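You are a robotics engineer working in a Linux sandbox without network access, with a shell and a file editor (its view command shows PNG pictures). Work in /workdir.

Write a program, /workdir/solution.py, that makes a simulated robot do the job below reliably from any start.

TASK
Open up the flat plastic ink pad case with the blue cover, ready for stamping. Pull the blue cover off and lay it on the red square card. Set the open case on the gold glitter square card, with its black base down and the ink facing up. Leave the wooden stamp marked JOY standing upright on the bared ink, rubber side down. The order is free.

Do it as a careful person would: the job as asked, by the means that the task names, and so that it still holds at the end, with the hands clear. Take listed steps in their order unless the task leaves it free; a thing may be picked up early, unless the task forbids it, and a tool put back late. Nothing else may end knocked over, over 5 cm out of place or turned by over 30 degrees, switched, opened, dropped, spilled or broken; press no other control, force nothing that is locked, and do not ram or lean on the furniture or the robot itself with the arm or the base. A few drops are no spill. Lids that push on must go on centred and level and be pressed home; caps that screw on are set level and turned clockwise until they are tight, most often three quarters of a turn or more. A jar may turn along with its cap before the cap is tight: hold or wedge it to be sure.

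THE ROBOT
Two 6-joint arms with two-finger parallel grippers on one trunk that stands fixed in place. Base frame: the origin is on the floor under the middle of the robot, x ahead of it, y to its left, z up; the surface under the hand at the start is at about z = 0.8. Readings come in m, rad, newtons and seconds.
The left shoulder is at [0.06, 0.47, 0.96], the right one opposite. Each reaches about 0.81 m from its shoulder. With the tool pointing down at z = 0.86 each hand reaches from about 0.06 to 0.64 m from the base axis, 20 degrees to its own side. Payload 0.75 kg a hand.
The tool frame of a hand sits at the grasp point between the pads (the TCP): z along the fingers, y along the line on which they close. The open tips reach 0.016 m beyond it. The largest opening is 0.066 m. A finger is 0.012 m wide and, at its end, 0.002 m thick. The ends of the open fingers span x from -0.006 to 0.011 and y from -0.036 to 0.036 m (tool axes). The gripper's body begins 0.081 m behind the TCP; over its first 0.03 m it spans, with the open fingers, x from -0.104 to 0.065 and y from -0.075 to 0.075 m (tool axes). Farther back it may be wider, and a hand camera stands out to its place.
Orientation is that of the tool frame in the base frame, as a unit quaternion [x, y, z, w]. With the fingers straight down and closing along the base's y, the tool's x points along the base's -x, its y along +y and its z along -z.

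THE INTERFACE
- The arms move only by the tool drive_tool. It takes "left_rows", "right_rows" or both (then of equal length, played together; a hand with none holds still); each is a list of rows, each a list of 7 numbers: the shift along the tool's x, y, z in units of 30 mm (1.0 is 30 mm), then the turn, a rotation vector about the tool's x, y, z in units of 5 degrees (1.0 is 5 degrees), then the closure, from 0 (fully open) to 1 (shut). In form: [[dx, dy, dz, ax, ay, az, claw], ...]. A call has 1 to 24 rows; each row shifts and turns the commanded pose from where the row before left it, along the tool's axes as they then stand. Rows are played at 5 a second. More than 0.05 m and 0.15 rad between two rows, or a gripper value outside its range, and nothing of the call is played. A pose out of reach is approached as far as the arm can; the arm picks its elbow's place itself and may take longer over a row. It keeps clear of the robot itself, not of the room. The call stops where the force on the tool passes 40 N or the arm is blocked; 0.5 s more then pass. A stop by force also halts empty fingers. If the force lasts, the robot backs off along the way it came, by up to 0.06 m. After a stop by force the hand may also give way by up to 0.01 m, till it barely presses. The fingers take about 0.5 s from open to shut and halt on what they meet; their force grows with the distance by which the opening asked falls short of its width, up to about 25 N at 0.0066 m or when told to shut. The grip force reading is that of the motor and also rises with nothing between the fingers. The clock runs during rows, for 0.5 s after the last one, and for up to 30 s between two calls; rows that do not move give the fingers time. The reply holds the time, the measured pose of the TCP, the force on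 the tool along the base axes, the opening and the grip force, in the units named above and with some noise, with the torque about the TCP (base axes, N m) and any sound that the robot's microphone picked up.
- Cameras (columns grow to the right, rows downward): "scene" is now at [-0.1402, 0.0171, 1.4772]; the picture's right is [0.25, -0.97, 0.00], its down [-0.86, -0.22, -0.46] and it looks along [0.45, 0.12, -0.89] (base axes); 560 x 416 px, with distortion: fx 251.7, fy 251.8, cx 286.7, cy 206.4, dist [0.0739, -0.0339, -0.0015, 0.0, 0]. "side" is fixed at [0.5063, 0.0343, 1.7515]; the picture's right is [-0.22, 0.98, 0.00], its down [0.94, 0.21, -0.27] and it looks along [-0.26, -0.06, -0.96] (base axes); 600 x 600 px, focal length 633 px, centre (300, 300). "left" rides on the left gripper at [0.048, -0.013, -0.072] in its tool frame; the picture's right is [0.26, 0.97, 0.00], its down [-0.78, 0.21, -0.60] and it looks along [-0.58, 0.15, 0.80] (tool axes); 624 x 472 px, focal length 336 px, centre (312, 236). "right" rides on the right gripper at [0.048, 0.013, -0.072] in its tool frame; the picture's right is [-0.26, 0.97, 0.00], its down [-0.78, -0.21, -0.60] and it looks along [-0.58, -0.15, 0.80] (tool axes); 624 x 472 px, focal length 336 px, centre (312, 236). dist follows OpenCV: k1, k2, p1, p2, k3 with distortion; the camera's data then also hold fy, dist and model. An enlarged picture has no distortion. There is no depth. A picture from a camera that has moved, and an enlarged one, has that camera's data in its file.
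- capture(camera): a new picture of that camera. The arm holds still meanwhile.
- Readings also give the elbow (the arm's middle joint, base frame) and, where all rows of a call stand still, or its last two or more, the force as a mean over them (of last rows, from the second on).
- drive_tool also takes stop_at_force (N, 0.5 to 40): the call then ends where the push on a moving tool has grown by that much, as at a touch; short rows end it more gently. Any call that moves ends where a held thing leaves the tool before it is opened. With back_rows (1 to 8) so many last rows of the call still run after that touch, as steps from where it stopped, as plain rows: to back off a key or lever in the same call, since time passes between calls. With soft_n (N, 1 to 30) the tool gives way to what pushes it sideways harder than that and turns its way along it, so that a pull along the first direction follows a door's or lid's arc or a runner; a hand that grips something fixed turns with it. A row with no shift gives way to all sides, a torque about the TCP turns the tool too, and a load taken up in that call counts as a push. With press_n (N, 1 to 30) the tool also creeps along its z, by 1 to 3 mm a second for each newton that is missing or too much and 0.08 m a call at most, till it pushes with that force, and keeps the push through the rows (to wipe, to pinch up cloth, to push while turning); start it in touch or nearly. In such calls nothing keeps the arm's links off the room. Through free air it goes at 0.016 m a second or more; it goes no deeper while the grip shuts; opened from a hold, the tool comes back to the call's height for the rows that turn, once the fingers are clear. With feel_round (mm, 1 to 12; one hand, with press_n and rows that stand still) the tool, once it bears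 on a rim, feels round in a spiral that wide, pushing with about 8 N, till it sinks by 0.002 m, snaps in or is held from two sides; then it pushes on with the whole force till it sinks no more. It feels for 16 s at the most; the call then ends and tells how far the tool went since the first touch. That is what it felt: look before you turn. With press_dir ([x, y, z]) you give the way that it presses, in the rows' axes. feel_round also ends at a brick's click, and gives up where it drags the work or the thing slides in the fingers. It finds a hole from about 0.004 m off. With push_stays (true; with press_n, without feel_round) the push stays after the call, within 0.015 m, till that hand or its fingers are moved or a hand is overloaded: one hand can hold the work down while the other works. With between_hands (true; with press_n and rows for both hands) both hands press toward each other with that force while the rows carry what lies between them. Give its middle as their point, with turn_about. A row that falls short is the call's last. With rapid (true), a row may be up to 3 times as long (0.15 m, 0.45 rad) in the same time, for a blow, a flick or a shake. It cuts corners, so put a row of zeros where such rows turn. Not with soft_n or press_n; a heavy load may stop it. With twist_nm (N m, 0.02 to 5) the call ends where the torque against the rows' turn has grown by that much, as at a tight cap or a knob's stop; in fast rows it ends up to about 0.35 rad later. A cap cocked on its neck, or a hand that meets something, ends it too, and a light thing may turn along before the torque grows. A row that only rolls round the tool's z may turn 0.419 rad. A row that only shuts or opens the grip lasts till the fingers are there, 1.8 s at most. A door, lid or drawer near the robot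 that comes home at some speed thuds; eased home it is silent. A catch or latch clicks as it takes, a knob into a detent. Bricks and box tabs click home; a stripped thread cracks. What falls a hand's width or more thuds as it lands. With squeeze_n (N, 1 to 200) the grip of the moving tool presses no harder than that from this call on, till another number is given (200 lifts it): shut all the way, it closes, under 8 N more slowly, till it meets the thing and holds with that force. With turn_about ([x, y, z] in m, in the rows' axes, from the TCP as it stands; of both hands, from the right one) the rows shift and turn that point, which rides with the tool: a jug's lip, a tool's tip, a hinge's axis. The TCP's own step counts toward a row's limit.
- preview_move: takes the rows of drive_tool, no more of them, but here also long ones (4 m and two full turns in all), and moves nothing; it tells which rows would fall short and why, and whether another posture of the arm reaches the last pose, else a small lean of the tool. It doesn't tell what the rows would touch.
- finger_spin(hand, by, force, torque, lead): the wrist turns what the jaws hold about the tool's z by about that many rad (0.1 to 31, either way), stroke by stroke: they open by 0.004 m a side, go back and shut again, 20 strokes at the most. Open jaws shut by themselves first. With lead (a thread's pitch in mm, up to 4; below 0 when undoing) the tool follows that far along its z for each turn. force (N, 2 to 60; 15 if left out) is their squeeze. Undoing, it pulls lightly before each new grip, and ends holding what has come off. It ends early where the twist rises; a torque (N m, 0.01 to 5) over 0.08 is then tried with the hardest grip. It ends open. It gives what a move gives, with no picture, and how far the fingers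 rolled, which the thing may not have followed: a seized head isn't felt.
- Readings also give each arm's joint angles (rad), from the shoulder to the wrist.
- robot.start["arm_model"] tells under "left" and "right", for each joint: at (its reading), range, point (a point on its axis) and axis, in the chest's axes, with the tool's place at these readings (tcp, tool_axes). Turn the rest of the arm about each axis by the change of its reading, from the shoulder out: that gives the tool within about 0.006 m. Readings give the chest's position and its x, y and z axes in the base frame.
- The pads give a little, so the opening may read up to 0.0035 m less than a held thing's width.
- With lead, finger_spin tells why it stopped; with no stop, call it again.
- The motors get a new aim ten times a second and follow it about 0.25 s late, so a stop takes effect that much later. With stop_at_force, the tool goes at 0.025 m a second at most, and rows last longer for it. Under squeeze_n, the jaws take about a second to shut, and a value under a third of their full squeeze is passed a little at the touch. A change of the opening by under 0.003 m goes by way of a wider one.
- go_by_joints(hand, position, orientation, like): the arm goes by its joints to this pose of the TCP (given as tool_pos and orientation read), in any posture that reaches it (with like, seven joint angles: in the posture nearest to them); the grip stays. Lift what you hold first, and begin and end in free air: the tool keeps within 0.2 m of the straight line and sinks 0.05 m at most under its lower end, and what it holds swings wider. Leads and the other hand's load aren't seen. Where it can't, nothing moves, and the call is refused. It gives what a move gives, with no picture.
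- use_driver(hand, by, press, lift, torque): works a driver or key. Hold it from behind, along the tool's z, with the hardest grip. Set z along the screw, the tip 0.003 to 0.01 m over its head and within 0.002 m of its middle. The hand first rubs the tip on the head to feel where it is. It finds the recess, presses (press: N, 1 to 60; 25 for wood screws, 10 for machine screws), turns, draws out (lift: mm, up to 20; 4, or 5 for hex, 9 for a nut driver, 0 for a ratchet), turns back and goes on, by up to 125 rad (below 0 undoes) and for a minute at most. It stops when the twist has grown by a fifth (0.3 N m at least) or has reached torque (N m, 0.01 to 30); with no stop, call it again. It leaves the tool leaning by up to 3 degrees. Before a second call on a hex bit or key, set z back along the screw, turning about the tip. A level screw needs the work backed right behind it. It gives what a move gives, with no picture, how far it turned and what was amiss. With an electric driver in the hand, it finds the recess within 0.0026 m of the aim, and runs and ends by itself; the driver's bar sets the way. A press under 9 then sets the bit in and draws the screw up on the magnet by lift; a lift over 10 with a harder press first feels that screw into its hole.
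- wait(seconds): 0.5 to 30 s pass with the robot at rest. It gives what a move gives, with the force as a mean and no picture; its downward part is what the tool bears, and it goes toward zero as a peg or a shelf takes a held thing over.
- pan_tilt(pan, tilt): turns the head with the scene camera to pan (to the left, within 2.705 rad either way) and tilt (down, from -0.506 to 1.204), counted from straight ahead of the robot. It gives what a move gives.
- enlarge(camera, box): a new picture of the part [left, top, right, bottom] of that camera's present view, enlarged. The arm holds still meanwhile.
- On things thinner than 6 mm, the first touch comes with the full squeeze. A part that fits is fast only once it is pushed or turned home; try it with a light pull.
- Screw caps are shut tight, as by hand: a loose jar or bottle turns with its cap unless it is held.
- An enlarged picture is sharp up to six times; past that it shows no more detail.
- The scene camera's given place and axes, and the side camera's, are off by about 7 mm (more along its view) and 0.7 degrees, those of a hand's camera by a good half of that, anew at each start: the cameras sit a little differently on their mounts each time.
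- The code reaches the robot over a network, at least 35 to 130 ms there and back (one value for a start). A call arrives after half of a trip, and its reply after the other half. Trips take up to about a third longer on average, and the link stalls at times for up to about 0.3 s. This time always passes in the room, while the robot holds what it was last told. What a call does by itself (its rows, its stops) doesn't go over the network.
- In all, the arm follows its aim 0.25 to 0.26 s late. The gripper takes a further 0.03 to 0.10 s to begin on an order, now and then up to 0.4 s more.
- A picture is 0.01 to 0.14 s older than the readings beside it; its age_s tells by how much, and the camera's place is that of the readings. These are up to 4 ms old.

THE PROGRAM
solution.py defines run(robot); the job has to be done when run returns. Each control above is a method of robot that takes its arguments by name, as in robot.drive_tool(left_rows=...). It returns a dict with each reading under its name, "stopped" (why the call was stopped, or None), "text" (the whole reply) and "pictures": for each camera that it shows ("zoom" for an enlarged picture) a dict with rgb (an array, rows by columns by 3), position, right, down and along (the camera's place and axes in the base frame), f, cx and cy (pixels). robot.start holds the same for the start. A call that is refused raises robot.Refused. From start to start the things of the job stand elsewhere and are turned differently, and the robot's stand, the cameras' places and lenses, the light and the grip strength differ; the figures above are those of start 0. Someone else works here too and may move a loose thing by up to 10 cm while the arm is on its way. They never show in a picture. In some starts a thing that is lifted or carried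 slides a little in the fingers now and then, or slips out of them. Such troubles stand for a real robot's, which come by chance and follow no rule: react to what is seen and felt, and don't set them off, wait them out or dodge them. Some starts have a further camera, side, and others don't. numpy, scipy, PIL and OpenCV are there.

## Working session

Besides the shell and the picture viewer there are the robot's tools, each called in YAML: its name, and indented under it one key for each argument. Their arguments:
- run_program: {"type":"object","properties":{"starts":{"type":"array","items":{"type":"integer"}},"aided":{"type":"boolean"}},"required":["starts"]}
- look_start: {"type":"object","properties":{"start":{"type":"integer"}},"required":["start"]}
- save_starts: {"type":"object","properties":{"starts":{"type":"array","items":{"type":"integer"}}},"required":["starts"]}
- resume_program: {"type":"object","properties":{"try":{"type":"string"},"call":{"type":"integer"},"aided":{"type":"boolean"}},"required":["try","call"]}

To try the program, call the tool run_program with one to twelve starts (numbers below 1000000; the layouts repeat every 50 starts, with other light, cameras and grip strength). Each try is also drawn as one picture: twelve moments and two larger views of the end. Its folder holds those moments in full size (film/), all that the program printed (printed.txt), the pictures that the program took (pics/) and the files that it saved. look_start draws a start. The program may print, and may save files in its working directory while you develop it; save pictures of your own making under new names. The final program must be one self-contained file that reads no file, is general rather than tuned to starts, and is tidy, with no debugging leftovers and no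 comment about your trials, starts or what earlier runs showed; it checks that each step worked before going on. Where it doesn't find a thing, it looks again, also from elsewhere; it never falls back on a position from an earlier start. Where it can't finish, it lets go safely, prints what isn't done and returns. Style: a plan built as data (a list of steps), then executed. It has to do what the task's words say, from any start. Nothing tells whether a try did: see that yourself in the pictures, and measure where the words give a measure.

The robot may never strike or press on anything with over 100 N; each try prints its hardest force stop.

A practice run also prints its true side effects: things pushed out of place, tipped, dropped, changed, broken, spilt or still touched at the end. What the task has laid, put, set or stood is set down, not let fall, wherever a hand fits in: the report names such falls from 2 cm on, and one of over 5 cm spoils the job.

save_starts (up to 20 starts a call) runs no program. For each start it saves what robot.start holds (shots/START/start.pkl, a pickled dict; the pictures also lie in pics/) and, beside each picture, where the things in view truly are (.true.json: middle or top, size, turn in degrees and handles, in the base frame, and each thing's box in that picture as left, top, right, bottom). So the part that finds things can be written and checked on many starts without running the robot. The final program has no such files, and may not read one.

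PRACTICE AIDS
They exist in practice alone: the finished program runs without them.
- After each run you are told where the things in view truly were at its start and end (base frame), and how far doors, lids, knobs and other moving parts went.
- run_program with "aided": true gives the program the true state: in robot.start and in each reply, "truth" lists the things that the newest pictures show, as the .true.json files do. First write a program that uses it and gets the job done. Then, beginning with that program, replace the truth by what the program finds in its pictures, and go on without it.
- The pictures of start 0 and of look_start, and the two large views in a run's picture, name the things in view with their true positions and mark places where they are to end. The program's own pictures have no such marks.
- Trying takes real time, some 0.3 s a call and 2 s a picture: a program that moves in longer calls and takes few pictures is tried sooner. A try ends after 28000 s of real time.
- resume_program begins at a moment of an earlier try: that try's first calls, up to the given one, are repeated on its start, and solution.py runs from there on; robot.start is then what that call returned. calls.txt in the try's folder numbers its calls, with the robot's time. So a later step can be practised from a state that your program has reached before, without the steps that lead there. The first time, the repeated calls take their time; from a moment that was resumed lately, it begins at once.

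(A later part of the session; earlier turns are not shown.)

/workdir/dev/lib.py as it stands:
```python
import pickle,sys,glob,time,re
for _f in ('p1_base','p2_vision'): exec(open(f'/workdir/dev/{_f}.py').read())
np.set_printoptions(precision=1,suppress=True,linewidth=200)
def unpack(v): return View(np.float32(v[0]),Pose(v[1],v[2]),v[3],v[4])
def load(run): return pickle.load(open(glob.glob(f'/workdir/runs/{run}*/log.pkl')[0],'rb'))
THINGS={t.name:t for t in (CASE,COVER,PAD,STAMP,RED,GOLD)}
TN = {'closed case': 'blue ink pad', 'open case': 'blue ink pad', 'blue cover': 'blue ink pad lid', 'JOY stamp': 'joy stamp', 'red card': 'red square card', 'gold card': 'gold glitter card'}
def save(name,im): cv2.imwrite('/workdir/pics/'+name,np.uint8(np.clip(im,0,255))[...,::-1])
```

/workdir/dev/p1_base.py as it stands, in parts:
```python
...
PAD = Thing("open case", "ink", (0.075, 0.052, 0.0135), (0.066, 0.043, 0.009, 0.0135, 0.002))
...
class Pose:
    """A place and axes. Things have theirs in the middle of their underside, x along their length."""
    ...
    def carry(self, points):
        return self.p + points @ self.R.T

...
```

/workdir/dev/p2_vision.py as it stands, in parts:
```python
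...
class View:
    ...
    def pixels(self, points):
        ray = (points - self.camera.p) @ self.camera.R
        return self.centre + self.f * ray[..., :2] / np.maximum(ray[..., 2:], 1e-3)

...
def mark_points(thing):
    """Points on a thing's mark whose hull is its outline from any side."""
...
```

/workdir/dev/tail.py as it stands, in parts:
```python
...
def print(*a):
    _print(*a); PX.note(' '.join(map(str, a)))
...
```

```bash
cd /workdir; cat dev/p4_job.py
```

```text
# ---------------------------------------------------------------- handling

@dataclass(frozen=True)
class Grip:
    """A hold across a thing's width, with the camera's side of the hand towards the thing's x."""
    back: float           # how far the fingertips stand back from the thing's middle
    height: float         # of the fingertips above the thing's underside
    lean: float
    squeeze: float        # newtons

    @property
    def pose(self):
        axes = hand_axes(0.0, self.lean)
        return Pose(np.array([-self.back, 0.0, self.height]) - axes @ TIP, axes)


# The holding fingers can't help pinching the cover too, so they squeeze lightly.
HOLD_BASE = Grip(0.009, 0.0015, 33 * DEG, 6.5)
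PULL_COVER = Grip(0.017, 0.0105, 35 * DEG, 25.0)
CARRY_GRIPS = {thing: [Grip(0.002, height, lean * DEG, 18.0) for lean in (20, 32)]
               for thing, height in {CASE: 0.003, COVER: 0.003, PAD: 0.002, STAMP: 0.013}.items()}
CARRY_HEIGHT = 0.035      # of a load's underside: just over the tallest thing on its way
LOOK_HEIGHT = 0.07        # of the fingertips at a first look
OVERSHOOT = 0.045         # a load this far past its target lets the hand's camera see the target's rear
PARKS = {"left": Pose(np.array([0.39, 0.33, 1.03]), hand_axes(-90 * DEG, 30 * DEG)),
         "right": Pose(np.array([0.39, -0.33, 1.03]), hand_axes(90 * DEG, 30 * DEG))}
TILES = [(0.39, y) for y in (-0.27, 0.03, 0.33)]
SPARE_SPOTS = [level(xy, 90 * DEG) for xy in product(np.arange(0.30, 0.41, 0.02), np.arange(-0.08, 0.13, 0.02))]


def ahead(pose, distance):
    return pose.shifted(pose.R[:, 0] * distance)


def at_height(pose, z):
    return level(pose.p, pose.yaw, z)


class Bench:
    """The robot at its table, and where its head camera last saw the things."""

    def __init__(self, robot):
        self.robot = robot
        self.left, self.right = self.arms = [Arm(robot.start, side) for side in ("left", "right")]
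        self.seen = {}
        self.base = None                  # where the open case was last
        self.bias = np.zeros(3)           # from the head camera's places to the hands'

    # ------------------------------------------------------------ moving

    def drive(self, arm, rows, **options):
        for first in range(0, len(rows), 24):
            reply = self.robot.drive_tool(**{arm.side + "_rows": rows[first:first + 24]}, **options)
            troubles = [reply["stopped"]] if reply["stopped"] else []
            for each in self.arms:
                each.read(reply)
                if reply["stopped"]:
                    each.forget_command()
                if each.load and each.opening < each.load.size[1] - 0.008:
                    troubles.append(f"the {each.load.name} has left the {each.side} hand")
                    each.load = None
            if troubles:
                raise Trouble("; ".join(troubles))

    def move(self, arm, goal, stride=0.025):
        way = arm.route(goal, arm.q, stride)
        if way is None:
            raise Trouble(f"the {arm.side} hand can't get to {np.round(goal.p, 2)}")
        self.drive(arm, arm.rows_along(way))

    def nudge(self, arm, shift):
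        jacobian = arm.forward(arm.aim_q)[1]
        self.drive(arm, arm.rows_to(arm.aim_q + np.linalg.solve(jacobian, np.r_[shift, 0, 0, 0])))

    def settle(self, arm, goal, within):
        """Creep onto a pose from above, so that the joints' friction acts the same way throughout."""
        for _ in range(8):
            miss = goal.p - arm.tool.p
            twist = np.linalg.norm(rotation_vector(goal.R.T @ arm.tool.R))
            if miss[2] > within:
                self.move(arm, goal.shifted(UP * 0.009), 0.012)
            elif np.linalg.norm(miss) > 0.007 or twist > 2 * DEG:
                self.move(arm, goal.shifted(UP * 0.003), 0.012)
            elif miss[2] < -within or np.linalg.norm(miss[:2]) > 2 * within:
                self.nudge(arm, miss * 0.9)
            else:
                return

    def touch_down(self, arm, deepest):
        """Lower the hand in small steps till it stops following: friction swamps the force readings."""
        heights = [arm.tool.p[2]]
        self.move(arm, arm.tool.shifted(UP * -0.004))
        while heights[0] - arm.tool.p[2] < deepest:
            self.nudge(arm, UP * -0.0025)
            heights.append(arm.tool.p[2])
            if len(heights) > 2 and heights[-3] - heights[-1] < 0.0024:
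                return

    def set_fingers(self, arm, opening, **options):
        arm.claw = 1 - min(opening / FULL_OPENING, 1)
        self.drive(arm, [[0.0] * 6 + [arm.claw]] * 3, **options)

    def release(self, arm):
        width, arm.load = arm.load.size[1] if arm.load else FULL_OPENING, None
        self.set_fingers(arm, width + 0.018)

    def withdraw(self, arm):
        """Take the empty hand up and back from where it worked, and park it."""
        if arm.claw == 1:
            self.release(arm)
        if arm.tool.p[2] < TABLE + 0.1:
            self.move(arm, arm.tool.shifted(UP * 0.035 - arm.tool.R[:, 2] * 0.04), 0.015)
        arm.claw = 0.0
        if np.linalg.norm(arm.tool.p - PARKS[arm.side].p) > 0.03:
            self.move(arm, PARKS[arm.side], 0.03)

    def let_go(self):
        """Set down whatever is held, best where it came from, and park both hands."""
        for arm in sorted(self.arms, key=lambda arm: (arm.load is not None, arm is self.right)):
            with suppress(Trouble):
                if arm.load and arm.origin:
                    self.put(arm, arm.origin)
            with suppress(Trouble):
                if arm.load:
                    self.touch_down(arm, 0.07)
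            for _ in range(2):
                with suppress(Trouble):
                    self.withdraw(arm)

    # ------------------------------------------------------------ looking

    def picture(self, camera):
        return View.of(self.robot.capture(camera=camera)["pictures"][camera])

    def calibrate(self, arm):
        """Park a hand, and find its fingers in its own camera, which sits a little askew on its mount."""
        looks = [(self.picture(arm.side), arm.tool)]
        self.withdraw(arm)
        looks.append((self.picture(arm.side), arm.tool))
        fits = [(tool, *locate_fingers(view, tool, arm.opening, arm is self.right)) for view, tool in looks]
        offsets = [(tool.inverse() @ fit).p for tool, fit, share in fits if share > 0.7]
        if offsets:
            arm.fingers = np.mean(offsets, axis=0)

    def head_views(self, tiles, pan, tilt):
        self.robot.pan_tilt(pan=pan, tilt=tilt)
        whole, views = self.picture("scene"), []
        for x, y in tiles:
            corners = whole.pixels(np.array(list(product((x - 0.2, x + 0.2), (y - 0.2, y + 0.2), [TABLE]))))
            box = np.r_[corners.min(axis=0), corners.max(axis=0)].astype(int).tolist()
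            views.append((View.of(self.robot.enlarge(camera="scene", box=box)["pictures"]["zoom"]), (x, y), 0.18))
        return views

    def survey(self):
        self.seen = overview(self.head_views(TILES, 0.0, 0.9), self.base)
        self.base = self.seen.get(PAD, self.base)

    def where(self, thing):
        if thing not in self.seen:
            raise Trouble(f"the {thing.name} is not in sight")
        return self.seen[thing].shifted(self.bias)

    def sight(self, arm, thing, guess, slack=ANYHOW, near=False):
        """A thing's pose as this hand's camera sees it, facing the same way as the guess."""
        view = arm.corrected(self.picture(arm.side))
        if arm.load not in (None, thing):
            view = view.without(arm.load, arm.tool @ arm.held)
        pose, share = refine(view, thing, guess, slack) if near else (None, 0.0)
        if share < 0.7:
            pose = locate(view, thing, guess.p, 0.12, guess.p[2], slack)[1]
        if pose is None:
            raise Trouble(f"the {arm.side} hand does not see the {thing.name}")
        return pose.turned(round((guess.yaw - pose.yaw) / thing.symmetry) * thing.symmetry)

    def sight_resting(self, arm, thing, guess, near=False):
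        """The same for a thing at rest, which also shows how the arm's readings are off."""
        pose, noted = self.sight(arm, thing, guess, near=near), self.seen[thing]
        unmoved = apart(pose, noted) < 0.045 and not near
        turn = wrap(noted.yaw - pose.yaw, thing.symmetry) if unmoved else 0.0
        pose = arm.straighten(pose, about_up(pose.yaw + turn))
        arm.floor = pose.p[2] - (noted.p[2] - TABLE)
        if unmoved:
            self.bias = (pose.p - noted.p) * (1, 1, 0)
        return pose

    # ------------------------------------------------------------ gripping and placing

    def hover(self, arm, thing, pose, grip):
        """Take a first look at a thing from above its grip."""
        self.move(arm, (pose @ grip.pose).shifted(UP * (LOOK_HEIGHT - grip.height)))
        return self.sight_resting(arm, thing, pose)

    def take(self, arm, thing, pose, grip):
        """Steer the fingers round a thing by the hand's camera and shut them; returns the thing's pose."""
        arm.claw = 1 - min((thing.size[1] + 0.018) / FULL_OPENING, 1)
        clear = height = thing.size[2] - grip.height + 0.008
        for _ in range(8):
            self.settle(arm, (pose @ grip.pose).shifted(UP * height), 0.002 if height else 0.0008)
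            pose = self.sight_resting(arm, thing, pose, near=True)
            hand = pose.inverse() @ arm.tool
            along, across, above = np.abs(hand.p - grip.pose.p - UP * height)
            if max(along, across) > 0.005 or np.linalg.norm(rotation_vector(grip.pose.R.T @ hand.R)) > 5 * DEG:
                self.move(arm, arm.tool.shifted(UP * (clear - height + 0.003)))
                height = clear
            elif height:
                height = 0.0
            elif above < 0.0015 and across < 0.0035:
                break
        else:
            raise Trouble(f"the {arm.side} hand does not come to rest at the {thing.name}")
        self.set_fingers(arm, 0.0, squeeze_n=grip.squeeze)
        if abs(arm.opening - thing.size[1]) > 0.005:
            raise Trouble(f"the {arm.side} hand has not got the {thing.name}")
        arm.load, arm.held, arm.origin = thing, arm.tool.inverse() @ pose, None
        return pose

    def check_load(self, arm):
        """See how the load lies in the fingers: it may have slid."""
        arm.held = arm.tool.inverse() @ self.sight(arm, arm.load, arm.tool @ arm.held, near=True)

    def lift(self, arm):
        self.move(arm, arm.tool.shifted(UP * (arm.floor + CARRY_HEIGHT + 0.002 - (arm.tool @ arm.held).p[2])), 0.012)
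        self.check_load(arm)

    def carry(self, arm, pose):
        self.move(arm, at_height(pose, arm.floor + CARRY_HEIGHT) @ arm.held.inverse(), 0.018)

    def aim_at(self, arm, target, pose):
        """Carry the load just past its target, which it would else hide, and measure the target there."""
        for _ in range(4):
            self.carry(arm, ahead(pose, OVERSHOOT))
            guess, pose = pose, self.sight(arm, target, at_height(pose, arm.floor), LEVEL)
            if apart(pose, guess) < 0.008:
                return at_height(pose, arm.floor + target.size[2])
        raise Trouble(f"the {target.name} can't be made out behind the {arm.load.name}")

    def put(self, arm, pose):
        """Carry the load to a pose, lower it till it rests and let it go."""
        self.carry(arm, pose)
        self.check_load(arm)
        self.settle(arm, pose.shifted(UP * 0.006) @ arm.held.inverse(), MM)
        self.touch_down(arm, 0.025)
        self.release(arm)

    def fetch(self, thing, ends):
        """Have a thing in the hand that best brings it to one of these ends; returns that arm and end."""
        def cost(arm, start, hold, end, first):
            stations = first + [ahead(end, OVERSHOOT), end]
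            return arm.strain([station @ hold for station in stations]) + 0.2 * abs(wrap(end.yaw - start.yaw))

        options = [(cost(arm, arm.tool @ arm.held, arm.held.inverse(), end, []), arm, None, None, end)
                   for arm in self.arms if arm.load is thing for end in ends]
        if not options:
            starts = [self.where(thing).turned(turn) for turn in (0, np.pi)]
            options = [(cost(arm, start, grip.pose, end, [start]), arm, start, grip, end)
                       for arm, start, grip, end in product(self.arms, starts, CARRY_GRIPS[thing], ends)]
        strain, arm, start, grip, end = min(options, key=lambda option: option[0])
        if strain == np.inf:
            raise OutOfReach(f"no hand gets the {thing.name} to its place")
        if grip:
            arm.origin = self.take(arm, thing, self.hover(arm, thing, start, grip), grip)
            self.lift(arm)
        return arm, end

    def bring_to_middle(self, thing):
        """Set a thing down on a free spot that both hands reach."""
        def drawback(spot):
            crowding = sum(max(0.0, 0.11 - apart(spot, self.where(other))) for other in self.seen if other is not thing)
            return 10 * crowding + apart(spot, level((0.36, 0.03), 0))

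        spot = next((spot for spot in sorted(SPARE_SPOTS, key=drawback) if self.strain_of_opening(spot) < 1.4), None)
        if spot is None:
            raise Trouble("there is no spot that both hands reach")
        arm, end = self.fetch(thing, [spot, spot.turned(np.pi)])
        self.put(arm, at_height(end, arm.floor))
        self.withdraw(arm)

    def stack(self, thing, target):
        """Set a thing on the middle of another, edges in line."""
        ends = [self.where(target).turned(turn) for turn in np.arange(0, 6, target.symmetry)]
        try:
            arm, end = self.fetch(thing, ends)
        except OutOfReach:
            return self.bring_to_middle(thing)
        self.put(arm, self.aim_at(arm, target, end))
        self.withdraw(arm)

    def rests_on(self, thing, target, within):
        return thing in self.seen and target in self.seen and apart(self.seen[thing], self.seen[target]) < within

    # ------------------------------------------------------------ opening the case

    def strain_of_opening(self, case):
        case = facing_left(case)
        return max(self.right.strain([case @ HOLD_BASE.pose]),
                   self.left.strain([case.turned(np.pi) @ PULL_COVER.pose]))

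    def is_open(self):
        return CASE not in self.seen and (PAD in self.seen or self.base is not None)

    def case_in_reach(self):
        return self.is_open() or CASE in self.seen and self.strain_of_opening(self.where(CASE)) < 1.6

    def uncover(self):
        """The right hand holds the case down while the left one pulls the cover up."""
        left, right = self.arms
        case = self.hover(left, CASE, facing_left(self.where(CASE)).turned(np.pi), PULL_COVER)
        self.move(left, ahead(case, -0.1).shifted(UP * 0.09) @ PULL_COVER.pose)
        self.take(right, CASE, self.hover(right, CASE, facing_left(self.where(CASE)), HOLD_BASE), HOLD_BASE)
        self.touch_down(right, 0.005)
        self.move(left, ahead(case, -0.03).shifted(UP * 0.02) @ PULL_COVER.pose)
        case = self.take(left, CASE, case, PULL_COVER)
        gap = left.tool.p[2] - right.tool.p[2]
        self.move(left, left.tool.shifted(UP * 0.004))
        for _ in range(12):
            if left.tool.p[2] - right.tool.p[2] > gap + 0.014:
                break
            self.nudge(left, UP * 0.004)
        else:
            raise Trouble("the cover does not come off")
        self.base = self.seen[PAD] = self.seen.pop(CASE)
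        left.load, left.held = COVER, left.held @ Pose(UP * CASE.mark[2], np.eye(3))
        self.carry(left, ahead(case, -0.015))
        left.origin = ahead(case, -0.09)
        self.carry(left, left.origin)
        self.withdraw(right)
        self.check_load(left)


def facing_left(pose):
    return pose if np.sin(pose.yaw) > 0 else pose.turned(np.pi)


# ---------------------------------------------------------------- the plan

@dataclass(frozen=True)
class Step:
    name: str
    do: Callable
    done: Callable


def stacking(name, thing, target, within):
    return Step(name, lambda bench: bench.stack(thing, target), lambda bench: bench.rests_on(thing, target, within))


PLAN = [
    Step("bring the closed case within reach of both hands",
         lambda bench: bench.bring_to_middle(CASE), Bench.case_in_reach),
    Step("pull the blue cover off", Bench.uncover, Bench.is_open),
    stacking("lay the cover on the red card", COVER, RED, within=0.012),
    stacking("set the open case on the gold card", PAD, GOLD, within=0.012),
    stacking("stand the JOY stamp on the ink", STAMP, PAD, within=0.008),
]
TRIES = 3


def run(robot):
    bench = Bench(robot)
    for arm in bench.arms:
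        bench.calibrate(arm)
    bench.survey()
    tries = dict.fromkeys(PLAN, 0)
    while (step := next((step for step in PLAN if not step.done(bench)), None)) and tries[step] < TRIES:
        tries[step] += 1
        print(f"Step: {step.name}")
        try:
            step.do(bench)
        except Trouble as trouble:
            print(f"Trouble: {trouble}")
            bench.let_go()
        if not any(arm.load for arm in bench.arms):
            bench.survey()
    bench.let_go()
    missing = [step.name for step in PLAN if not step.done(bench)]
    print("Not done: " + "; ".join(missing) if missing else "All done.")
```

```bash
cd /workdir; ls runs | tail -8; cat runs/014_start6/trace.txt | cut -c1-230 | head -150
```

```text
011_start11
011_start16
011_start7
012_start1
012_start4
013_start1
014_start1
014_start6
  2   l 18 rows -> [ 388.5  330.8 1032.9] op 65.9 F [15.6 -2.1  3.4] | other z 1025.5 op 65.9 
  5   r 18 rows -> [ 389.4 -330.1 1031.3] op 65.9 F [15.5  1.7  3.2] | other z 1032.9 op 65.9 
 11 HEAD red card [384.7 190.9 800. ] yaw 70.6 tilt [-0. -0.] | true [385, 193, 800] y-109 t0
 11 HEAD gold card [ 293. -112.  800.] yaw 36.0 tilt [0. 0.] | true [295, -109, 800] y-54 t0
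 11 HEAD JOY stamp [ 304.2 -225.9  800. ] yaw 101.4 tilt [-0.  0.] | true [307, -222, 813] y103 t0
 11 HEAD closed case [421.7  67.3 800. ] yaw 89.8 tilt [ 0. -0.] | true [420, 70, 807] y-90 t0
 11 Step: bring the closed case within reach of both hands
 12   l 12 rows -> [420.   77.4 883.5] op 65.9 F [-12.2  10.7   0.6] | other z 1031.7 op 65.9 
 13 SEE l closed case [423.7  67.7 801.4] yaw -88.0 tilt [-1.1  1.6] | off [2.  0.4 1.4] | true [420, 70, 807] y-90 t0
 14   l  4 rows -> [419.9  78.3 844.8] op 65.9 F [ 3.7 -2.3  5.6] | other z 1031.9 op 65.9 
 15   l  1 rows -> [419.4  78.8 840.8] op 65.9 F [ 0.2 -0.2  6.1] | other z 1031.9 op 65.9 
 16 SEE l closed case [423.2  71.5 800.9] yaw -89.9 tilt [ 0.1 -0.1] | off [ 1.4  1.5 -0.2] | true [420, 70, 807] y-90 t0
 17   l  2 rows -> [421.5  79.9 821.7] op 65.9 F [ 1.9 -1.6  5.8] | other z 1032.0 op 65.9 
 18   l  1 rows -> [423.2  80.2 818.8] op 65.9 F [ 3.6 -2.7  5.3] | other z 1032.1 op 65.9 
 19 SEE l closed case [423.4  71.7 800.8] yaw -89.8 tilt [-0.1  0. ] | off [ 0.2  0.3 -0.1] | true [420, 70, 807] y-90 t0
 20   l  3 rows -> [423.7  80.9 818.2] op 51.5 F [-6.1  3.6  4.4] | other z 1032.2 op 65.9 
 21   l  4 rows -> [421.4  81.6 854.2] op 51.5 F [ -2.7   2.1 -10. ] | other z 1032.3 op 65.9 
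 22 SEE l closed case [420.3  72.6 836.5] yaw -89.8 tilt [ 0.6 -0. ] | off [-0.6  0.2 -0.3] | true [418, 72, 842] y-90 t1
 23   l  5 rows -> [360.2  29.4 853.9] op 51.5 F [ 13.6 -13.6  -5.7] | other z 1032.4 op 65.9 
 24 SEE l closed case [359.4  20.2 836.4] yaw -90.0 tilt [ 0.3 -0. ] | off [ 0.2 -0.2  0.1] | true [356, 20, 843] y-90 t0
 25   l  3 rows -> [359.3  29.9 828.8] op 51.5 F [ 3.7 -2.2  4.9] | other z 1032.5 op 65.9 
 26   l  1 rows -> [358.8  30.  821.9] op 51.5 F [-0.6  2.9  3.6] | other z 1032.6 op 65.9 
 27   l  1 rows -> [358.4  30.  832.9] op 51.5 F [ -3.    2.2 -10.1] | other z 1032.7 op 65.9 
 28   l  1 rows -> [359.8  29.4 828. ] op 51.5 F [-11.   11.2   4.2] | other z 1032.6 op 65.9 
 29   l  1 rows -> [360.6  29.3 824. ] op 51.5 F [-9.2  9.2  4.3] | other z 1032.6 op 65.9 
 30   l  1 rows -> [360.6  29.  820.8] op 51.5 F [ 1.6 -3.6  4.6] | other z 1032.7 op 65.9 
 31   l  1 rows -> [360.   29.6 818.1] op 51.5 F [ 1.5 -2.2  5.1] | other z 1032.8 op 65.9 
 32   l  1 rows -> [360.   29.4 817.9] op 51.5 F [ 0.7 -0.6  7.4] | other z 1032.8 op 65.9 
 33   l  1 rows -> [360.7  28.4 817.6] op 51.5 F [ 1.4 -0.7  9.3] | other z 1032.9 op 65.9 
 34   l  3 rows -> [361.3  28.6 816.5] op 65.6 F [ 2.9 -1.6  9.5] | other z 1033.0 op 65.9 
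 35   l  5 rows -> [360.4  50.7 885.8] op 65.6 F [ 10.8 -11.   -3.8] | other z 1033.1 op 65.9 
 36   l 11 rows -> [ 388.4  330.7 1031.8] op 65.6 F [-0.5 -0.7 -9.6] | other z 1033.8 op 65.9 
 41 HEAD red card [384.7 190.9 800. ] yaw 70.6 tilt [-0. -0.] | true [385, 193, 800] y-109 t0
 41 HEAD gold card [ 293. -112.  800.] yaw 36.0 tilt [0. 0.] | true [295, -109, 800] y-54 t0
 41 HEAD JOY stamp [ 304.2 -225.9  800. ] yaw 101.4 tilt [-0.  0.] | true [307, -222, 813] y103 t0
 41 HEAD closed case [354.2  15.1 800. ] yaw 89.6 tilt [ 0. -0.] | true [356, 18, 807] y-90 t0
 41 Step: pull the blue cover off
 42   l 14 rows -> [352.9  43.  883.7] op 65.6 F [-9.6 12.8  2.9] | other z 1034.1 op 65.9 
 43 SEE l closed case [358.4  18.6 800.3] yaw -90.0 tilt [0.1 0.2] | off [4.1 0.9 0.3] | true [356, 18, 807] y-90 t0
 44   l  5 rows -> [357.9 143.7 918.2] op 65.6 F [12.3 -9.9 -3.2] | other z 1034.2 op 65.9 
 45   r 15 rows -> [359.8   2.4 881.8] op 65.9 F [-5.8 -8.1  3.4] | other z 918.6 op 65.6 
 46 SEE r closed case [358.   22.7 804.4] yaw 91.1 tilt [-0.3 -3.2] | off [-0.3  3.9  4.4] | true [356, 18, 807] y-90 t0
 47   r  3 rows -> [358.3   1.6 844.1] op 65.9 F [1.4 2.2 5.1] | other z 918.7 op 65.6 
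 48 SEE r closed case [360.   18.2 803.2] yaw 89.2 tilt [-0.2  0.1] | off [ 2.  -0.2 -0.1] | true [356, 18, 807] y-90 t0
 49   r  2 rows -> [360.1   0.2 820.2] op 65.9 F [2.6 0.9 7.4] | other z 918.7 op 65.6 
 50   r  1 rows -> [360.5   0.4 819.9] op 65.3 F [-0.9 -3.5  9.2] | other z 918.8 op 65.6 
 51 SEE r closed case [360.7  18.6 802.8] yaw 89.1 tilt [0.1 0.2] | off [ 0.8  0.3 -0.4] | true [356, 18, 807] y-90 t0
 52   r  3 rows -> [362.7   0.7 819.7] op 51.8 F [-1.4 -3.   7. ] | other z 918.9 op 65.6 
 53   r  1 rows -> [362.8   0.9 819.6] op 51.8 F [-5.5 -7.5 12.3] | other z 918.9 op 65.6 
 54   r  1 rows -> [363.1   1.3 819.7] op 51.8 F [-4.1 -7.2 15.5] | other z 919.0 op 65.6 
 55   r  1 rows -> [363.4   1.7 819.7] op 51.8 F [-2.6 -7.9 16.1] | other z 919.1 op 65.6 
 56   l  5 rows -> [356.5  76.3 847.1] op 65.6 F [-9.8 10.1  4.4] | other z 819.6 op 51.8 
 57   l  3 rows -> [356.1  45.  843.9] op 65.6 F [-9.6 11.3  4.1] | other z 819.6 op 51.8 
 58   l  1 rows -> [357.8  43.2 839.6] op 65.6 F [-9.2 10.   4.1] | other z 819.6 op 51.8 
 59 SEE l closed case [362.2  21.9 799.8] yaw -90.2 tilt [ 0.3 -1.1] | off [ 3.9  3.1 -0.4] | true [358, 19, 807] y-90 t0
 60   l  2 rows -> [361.1  46.5 827.5] op 65.6 F [-10.3  10.7   4. ] | other z 819.3 op 51.8 
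 61   l  1 rows -> [362.6  46.6 825.1] op 65.6 F [-10.2   9.1   5.2] | other z 819.3 op 51.8 
 62 SEE l closed case [362.1  21.4 800. ] yaw -90.2 tilt [-0.1  0.1] | off [-0.3  0.2 -0.2] | true [358, 19, 807] y-90 t0
 63   l  3 rows -> [363.3  46.  825.4] op 51.2 F [-4.9  6.7  7.1] | other z 819.3 op 51.8 
 64   l  1 rows -> [363.3  46.8 825.6] op 51.2 F [  1.8  -3.5 -13.1] | other z 819.8 op 51.8 
 65   l  1 rows -> [362.6  47.6 826.3] op 51.2 F [  3.3  -5.7 -15.5] | other z 819.5 op 51.8 
 66   l  1 rows -> [361.2  48.5 826.9] op 51.2 F [  2.8  -6.4 -18.3] | other z 819.6 op 51.8 
 67   l  1 rows -> [361.   49.  829.5] op 51.2 F [  5.2  -5.9 -18.2] | other z 819.6 op 51.8 
 68   l  1 rows -> [361.   49.8 832.3] op 51.2 F [ -0.6  -2.  -18.9] | other z 819.6 op 51.8 
 69   l  1 rows -> [361.2  49.8 835.5] op 51.2 F [ -0.7  -2.  -18.9] | other z 819.6 op 51.8 
 70   l  1 rows -> [363.2  46.8 853.8] op 51.2 F [-2.5  2.5 -9.7] | other z 819.5 op 51.8 
 71   l  1 rows -> [362.5  60.5 854.4] op 51.2 F [ 12.2 -12.5  -5.3] | other z 819.5 op 51.5 
 72   l  5 rows -> [363.3 135.3 857. ] op 51.2 F [ 11.1 -10.3  -5.8] | other z 819.5 op 51.5 
 73   r  3 rows -> [362.8   4.5 819.9] op 65.6 F [-1.5 -2.7 -0.6] | other z 857.2 op 51.2 
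 74   r  5 rows -> [362.8 -19.3 884.4] op 65.6 F [ 9.7 12.1 -6.4] | other z 857.2 op 51.2 
 75   r 12 rows -> [ 389.  -329.4 1030.3] op 65.6 F [ 1.2  1.  -8.5] | other z 857.5 op 51.2 
 76 SEE l blue cover [361.4 112.4 837.7] yaw -90.3 tilt [ 0.8 -3.9] | off [ 0.4  0.7 -1.6] | true [358, 110, 843] y-90 t4
 76 Step: lay the cover on the red card
 77   l  6 rows -> [380.3 175.  853.7] op 51.2 F [-14.    5.8   2.3] | other z 1032.8 op 65.6 
 78 SEE l red card [388.7 194.2 800.4] yaw -109.0 tilt [-0.  0.] | off [ 0.1 -0.1  0.4] | true [385, 193, 800] y-109 t0
 79   l  3 rows -> [395.1 217.1 855.2] op 51.2 F [13.  -5.2 -7.5] | other z 1033.2 op 65.6 
 80 SEE l blue cover [386.5 193.6 837.6] yaw -109.1 tilt [-0.5  1.4] | off [0.2 0.6 0.1] | true [383, 192, 843] y-109 t1
 81   l  3 rows -> [394.3 215.  829. ] op 51.2 F [-12.1   6.3   4.2] | other z 1033.5 op 65.6 
 82   l  1 rows -> [395.6 215.3 824.2] op 51.2 F [-11.4   4.4   4.1] | other z 1033.7 op 65.6 
 83   l  1 rows -> [398.6 216.9 823.6] op 51.2 F [-13.4   3.4   4. ] | other z 1033.9 op 65.6 
 84   l  1 rows -> [399.8 214.8 820.4] op 51.2 F [0.8 0.4 4.3] | other z 1034.0 op 65.6 
 85   l  1 rows -> [400.8 214.5 820.8] op 51.2 F [1.1 0.  5.3] | other z 1034.1 op 65.6 
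 86   l  1 rows -> [400.9 214.2 818.5] op 51.2 F [-1.1  1.7  8.1] | other z 1034.2 op 65.6 
 87   l  1 rows -> [401.1 213.8 818.4] op 51.2 F [-2.5  3.4  9.7] | other z 1034.4 op 65.6 
 88   l  3 rows -> [400.9 214.5 815.4] op 65.9 F [-2.   0.8  5.7] | other z 1034.6 op 65.6 
 89   l  5 rows -> [407.2 237.5 882.4] op 65.9 F [-3.8 -0.4 -9.3] | other z 1034.9 op 65.6 
 90   l  6 rows -> [ 388.2  330.9 1032.4] op 65.9 F [-0.5 -0.8 -9.4] | other z 1035.1 op 65.6 
 95 HEAD red card [384.5 191.1 800. ] yaw 70.6 tilt [-0. -0.] | true [385, 193, 800] y-109 t0
 95 HEAD gold card [ 293. -112.  800.] yaw 36.0 tilt [0. 0.] | true [295, -109, 800] y-54 t0
 95 HEAD open case [357.1  19.7 800. ] yaw 89.6 tilt [ 0. -0.] | true [356, 23, 807] y-90 t0
 95 HEAD blue cover [389.6 185.  800. ] yaw 70.8 tilt [ 0. -0.] | true [389, 188, 806] y-109 t0
 95 HEAD JOY stamp [ 304.2 -225.9  800. ] yaw 101.4 tilt [-0.  0.] | true [307, -222, 813] y103 t0
 95 Step: set the open case on the gold card
 96   r 16 rows -> [360.1  11.7 881.8] op 65.6 F [-10.8 -13.1   1.4] | other z 1036.6 op 65.9 
 97 SEE r open case [358.7  24.1 800.3] yaw 89.4 tilt [-2.1 -0.5] | off [-2.2  1.   0.3] | true [356, 23, 807] y-90 t0
 98   r  4 rows -> [356.1  12.5 836.1] op 65.6 F [2.8 2.  5.5] | other z 1036.8 op 65.9 
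 99 SEE r open case [359.3  23.3 800.6] yaw 89.3 tilt [-1.8  0.8] | off [ 3.6 -0.1  0.3] | true [356, 23, 807] y-90 t0
100   r  2 rows -> [359.   12.8 821.7] op 65.9 F [ 2.9 -2.4 13.7] | other z 1037.0 op 65.9 
101   r  1 rows -> [359.8  13.3 821.9] op 65.9 F [ -2.3 -10.6  17.7] | other z 1037.1 op 65.9 
102   r  1 rows -> [360.4  14.5 821.8] op 65.9 F [ -4.8 -18.8  25.2] | other z 1037.3 op 65.9 
103   r  1 rows -> [360.8  15.1 821.6] op 65.9 F [  2.7 -10.8  24.9] | other z 1037.3 op 65.9 
104   r  1 rows -> [360.8  14.7 821.5] op 65.9 F [ -0.1 -16.   26.5] | other z 1037.5 op 65.9 
105   r  1 rows -> [360.8  14.6 821.6] op 65.9 F [  3.9 -13.6  30.2] | other z 1037.5 op 65.9 
106   r  1 rows -> [360.8  14.6 821.6] op 65.9 F [  3.3 -18.4  35.3] | other z 1037.6 op 65.9 
107   r  1 rows -> [360.6  14.1 822.3] op 65.6 F [-6.1 -6.9  2. ] | other z 1037.8 op 65.9 t: 135.8
left_tool_pos: [0.389, 0.3328, 1.0378]
left_orientation: [0.694, -0.666, 0.207, 0.178]
left_contact_force: [-0.1, -0.1, 1.1]
left_moment: [0.14, 0.02, 0.02]
left_opening: 0.0659
left_gripper_force: 0.1
left_joint angles: [0.103, -0.112, 0.0, 1.873, 0.564, 1.304, 1.581]
left_elbow: [0.0859, 0.467, 1.265]
right_tool_pos: [0.3606, 0.0141, 0.8223]
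right_orientation: [0.664, 0.679, 0.252, -0.186]
right_contact_force: [-6.1, -6.9, 2.0]
right_moment: [0.17, -0.05, -0.14]
right_opening: 0.0656
right_gripper_force: 0.7
right_joint angles: [0.911, 0.635, 0.0, 1.593, 0.747, 0.45, 1.854]
right_elbow: [0.1989, -0.291, 1.1659]
right joints allow a turn about the tool's z of: [1.222, -4.887]
chest position: [-0.0001, -0.0, 0.96]
chest axes: [[1.0, 0.0001, 0.0001], [-0.0001, 1.0, 0.0], [-0.0001, 0.0, 1.0]]
head pan, tilt: [-0.002, 0.901]
stops so far: 1, the hardest at 53 N
stopped in row 1 (right hand): the force on the tool passed its limit at 53 N (the readings are from after the stop); the commanded pose is now the measured one
107 Trouble: stopped in row 1 (right hand): the force on the tool passed its limit at 53 N (the readings are from after the stop); the commanded pose is now the measured one
108   r  5 rows -> [358.8  -8.8 889.8] op 65.6 F [10.1 13.3 -6.1] | other z 1037.8 op 65.9 
109   r 12 rows -> [ 387.8 -331.2 1030.4] op 65.6 F [ 1.3  0.  -8. ] | other z 1037.8 op 65.9 
114 HEAD red card [384.5 191.  800. ] yaw 70.6 tilt [-0. -0.] | true [385, 193, 800] y-109 t0
114 HEAD gold card [ 293. -112.  800.] yaw 36.0 tilt [0. 0.] | true [295, -109, 800] y-54 t0
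114 HEAD open case [357.1  19.7 800. ] yaw 89.6 tilt [ 0. -0.] | true [356, 23, 807] y-90 t0
114 HEAD blue cover [390.7 188.2 800. ] yaw 70.8 tilt [ 0. -0.] | true [389, 188, 806] y-109 t0
114 HEAD JOY stamp [ 304.2 -225.9  800. ] yaw 101.4 tilt [-0.  0.] | true [307, -222, 813] y103 t0
114 Step: set the open case on the gold card
115   r 16 rows -> [354.6  12.3 886.1] op 65.6 F [ -8.3 -13.    2.4] | other z 1037.8 op 65.9 
116 SEE r open case [353.9  23.5 799.8] yaw 89.6 tilt [-1.2 -0. ] | off [-1.7  0.2 -0.3] | true [356, 23, 807] y-90 t0
117   r  4 rows -> [351.3  13.7 839.3] op 65.6 F [2.6 2.8 5.3] | other z 1037.8 op 65.9 
118   r  1 rows -> [350.3  13.3 833.2] op 65.6 F [-3.  -5.   4.8] | other z 1037.8 op 65.9 
119   r  1 rows -> [352.   14.1 843.1] op 65.6 F [-0.9  0.3 -7.9] | other z 1037.8 op 65.9 
120   r  1 rows -> [352.3  15.3 839.8] op 65.6 F [2.1 1.6 4.2] | other z 1037.8 op 65.9 
121   r  1 rows -> [350.9  14.2 836.6] op 65.6 F [2.3 1.9 5.1] | other z 1037.8 op 65.9 
122 SEE r open case [357.   23.4 799.6] yaw 89.5 tilt [ 6.7 -1.1] | off [ 4.8 -0.1 -0.1] | true [356, 23, 807] y-90 t0
123   r  1 rows -> [351.6  13.8 837.6] op 65.6 F [-0.4 -1.3 -9.5] | other z 1037.8 op 65.9 
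124   r  3 rows -> [360.9  13.2 840.6] op 65.6 F [-11.6 -10.9   2.8] | other z 1037.8 op 65.9 
125   r  1 rows -> [360.3  13.7 836.2] op 65.6 F [-11.  -12.1   3.4] | other z 1037.8 op 65.9 
126 SEE r open case [361.1  23.5 801.4] yaw 89.0 tilt [-3.9  0.5] | off [-0.2  0.8  1. ] | true [356, 23, 807] y-90 t0
127   r  2 rows -> [357.4  14.7 822.9] op 65.6 F [2.3 2.6 5.7] | other z 1037.8 op 65.9 
128   r  1 rows -> [357.9  15.2 821. ] op 65.9 F [-1.8 -5.6 10.6] | other z 1037.8 op 65.9 
```

```bash
cd /workdir; cat > dev/ink.py <<'E'
import sys; sys.path.insert(0,'/workdir/dev')
from lib import *
L=load('014_start6')
ims=[]
for e in L:
    if e[0]=='hand' and e[3]=='open case' and e[6]:
        v=unpack(e[2]); p=Pose(*e[6])
        uv=v.pixels(p.carry(mark_points(PAD))); c=uv.mean(0).astype(int)
        k=3
        x0,y0=max(c[0]-150,0),max(c[1]-130,0)
        im=cv2.resize(v.rgb[y0:y0+260,x0:x0+300],None,fx=k,fy=k,interpolation=cv2.INTER_CUBIC)
        im=np.ascontiguousarray(255*(np.clip(im,0,255)/255)**0.6)
        h=cv2.convexHull(np.int32(((uv-(x0,y0)+.5)*k-.5)*16))
        if len(ims)%2: cv2.polylines(im,[h],True,(255,255,0),1,cv2.LINE_AA,4)
        ims.append(im); print(e[1],im.shape)
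        if len(ims)==2: break
ims=[cv2.copyMakeBorder(i,0,780-i.shape[0],0,900-i.shape[1],0) for i in ims]
save('m.png',np.hstack(ims))
E
python dev/ink.py; cat shots/1/pics/000_scene.true.json | head -60
```

```text
97 (780, 900, 3)
99 (780, 900, 3)
{"time_s": 0.0, "things": [{"name": "blue ink pad", "centre": [0.42, 0.07, 0.807], "size": [0.075, 0.052, 0.014], "yaw": -90.0, "tilt": 0, "foot_top_z": [0.8, 0.813], "box": [268, 172, 291, 178]}, {"name": "red square card", "centre": [0.367, 0.188, 0.8], "size": [0.08, 0.08, 0.0], "yaw": 31.0, "tilt": 0, "foot_top_z": [0.8, 0.8], "box": [225, 168, 258, 194]}, {"name": "gold glitter card", "centre": [0.389, -0.075, 0.8], "size": [0.08, 0.08, 0.0], "yaw": 138.0, "tilt": 0, "foot_top_z": [0.8, 0.8], "box": [307, 169, 341, 197]}, {"name": "joy stamp", "centre": [0.291, -0.108, 0.813], "size": [0.05, 0.03, 0.026], "yaw": 112.0, "tilt": 0, "foot_top_z": [0.8, 0.826], "box": [324, 199, 344, 214]}, {"name": "blue ink pad lid", "centre": [0.42, 0.07, 0.812], "size": [0.075, 0.052, 0.011], "yaw": -90.0, "tilt": 0, "foot_top_z": [0.807, 0.818], "box": [268, 161, 292, 177]}, {"name": "small acrylic block", "centre": [0.562, 0.042, 0.809], "size": [0.048, 0.048, 0.01], "yaw": -75.0, "tilt": 0, "foot_top_z": [0.804, 0.814], "box": [284, 133, 300, 146]}, {"name": "medium silver snowflake", "centre": [0.577, 0.052, 0.804], "size": [0.05, 0.05, 0.0], "yaw": -88.0, "tilt": 0, "foot_top_z": [0.804, 0.804]}, {"name": "teal sparkle pen", "centre": [0.477, -0.315, 0.806], "size": [0.011, 0.011, 0.139], "yaw": 92.0, "tilt": 90, "foot_top_z": [0.8, 0.811], "box": [375, 163, 410, 169]}, {"name": "glue nozzle", "centre": [0.617, 0.062, 0.816], "size": [0.018, 0.018, 0.033], "yaw": -5.0, "tilt": 90, "foot_top_z": [0.807, 0.825]}, {"name": "silver sparkle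 pen", "centre": [0.514, -0.318, 0.806], "size": [0.011, 0.011, 0.139], "yaw": 95.0, "tilt": 90, "foot_top_z": [0.8, 0.811], "box": [376, 156, 409, 160]}, {"name": "fine-tip glue bottle", "centre": [0.614, 0.022, 0.816], "size": [0.024, 0.024, 0.061], "yaw": -5.0, "tilt": 90, "foot_top_z": [0.804, 0.828], "box": [296, 124, 308, 132]}, {"name": "small silver snowflake", "centre": [0.619, 0.083, 0.804], "size": [0.035, 0.031, 0.0], "yaw": -67.0, "tilt": 0, "foot_top_z": [0.804, 0.804], "box": [279, 124, 288, 131]}, {"name": "white card panel", "centre": [0.618, 0.045, 0.804], "size": [0.108, 0.14, 0.001], "yaw": -129.0, "tilt": 0, "foot_top_z": [0.803, 0.804], "box": [269, 116, 316, 146]}, {"name": "grid paper pad", "centre": [0.624, 0.039, 0.802], "size": [0.432, 0.318, 0.004], "yaw": -90.0, "tilt": 0, "foot_top_z": [0.8, 0.803], "box": [227, 96, 356, 167]}, {"name": "teal pen cap", "centre": [0.479, -0.37, 0.806], "size": [0.011, 0.011, 0.04], "yaw": 92.0, "tilt": 90, "foot_top_z": [0.8, 0.811], "box": [409, 165, 422, 170]}, {"name": "large acrylic block", "centre": [0.505, 0.325, 0.806], "size": [0.084, 0.064, 0.012], "yaw": -82.0, "tilt": 0, "foot_top_z": [0.8, 0.812], "box": [195, 136, 223, 152]}]}
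```

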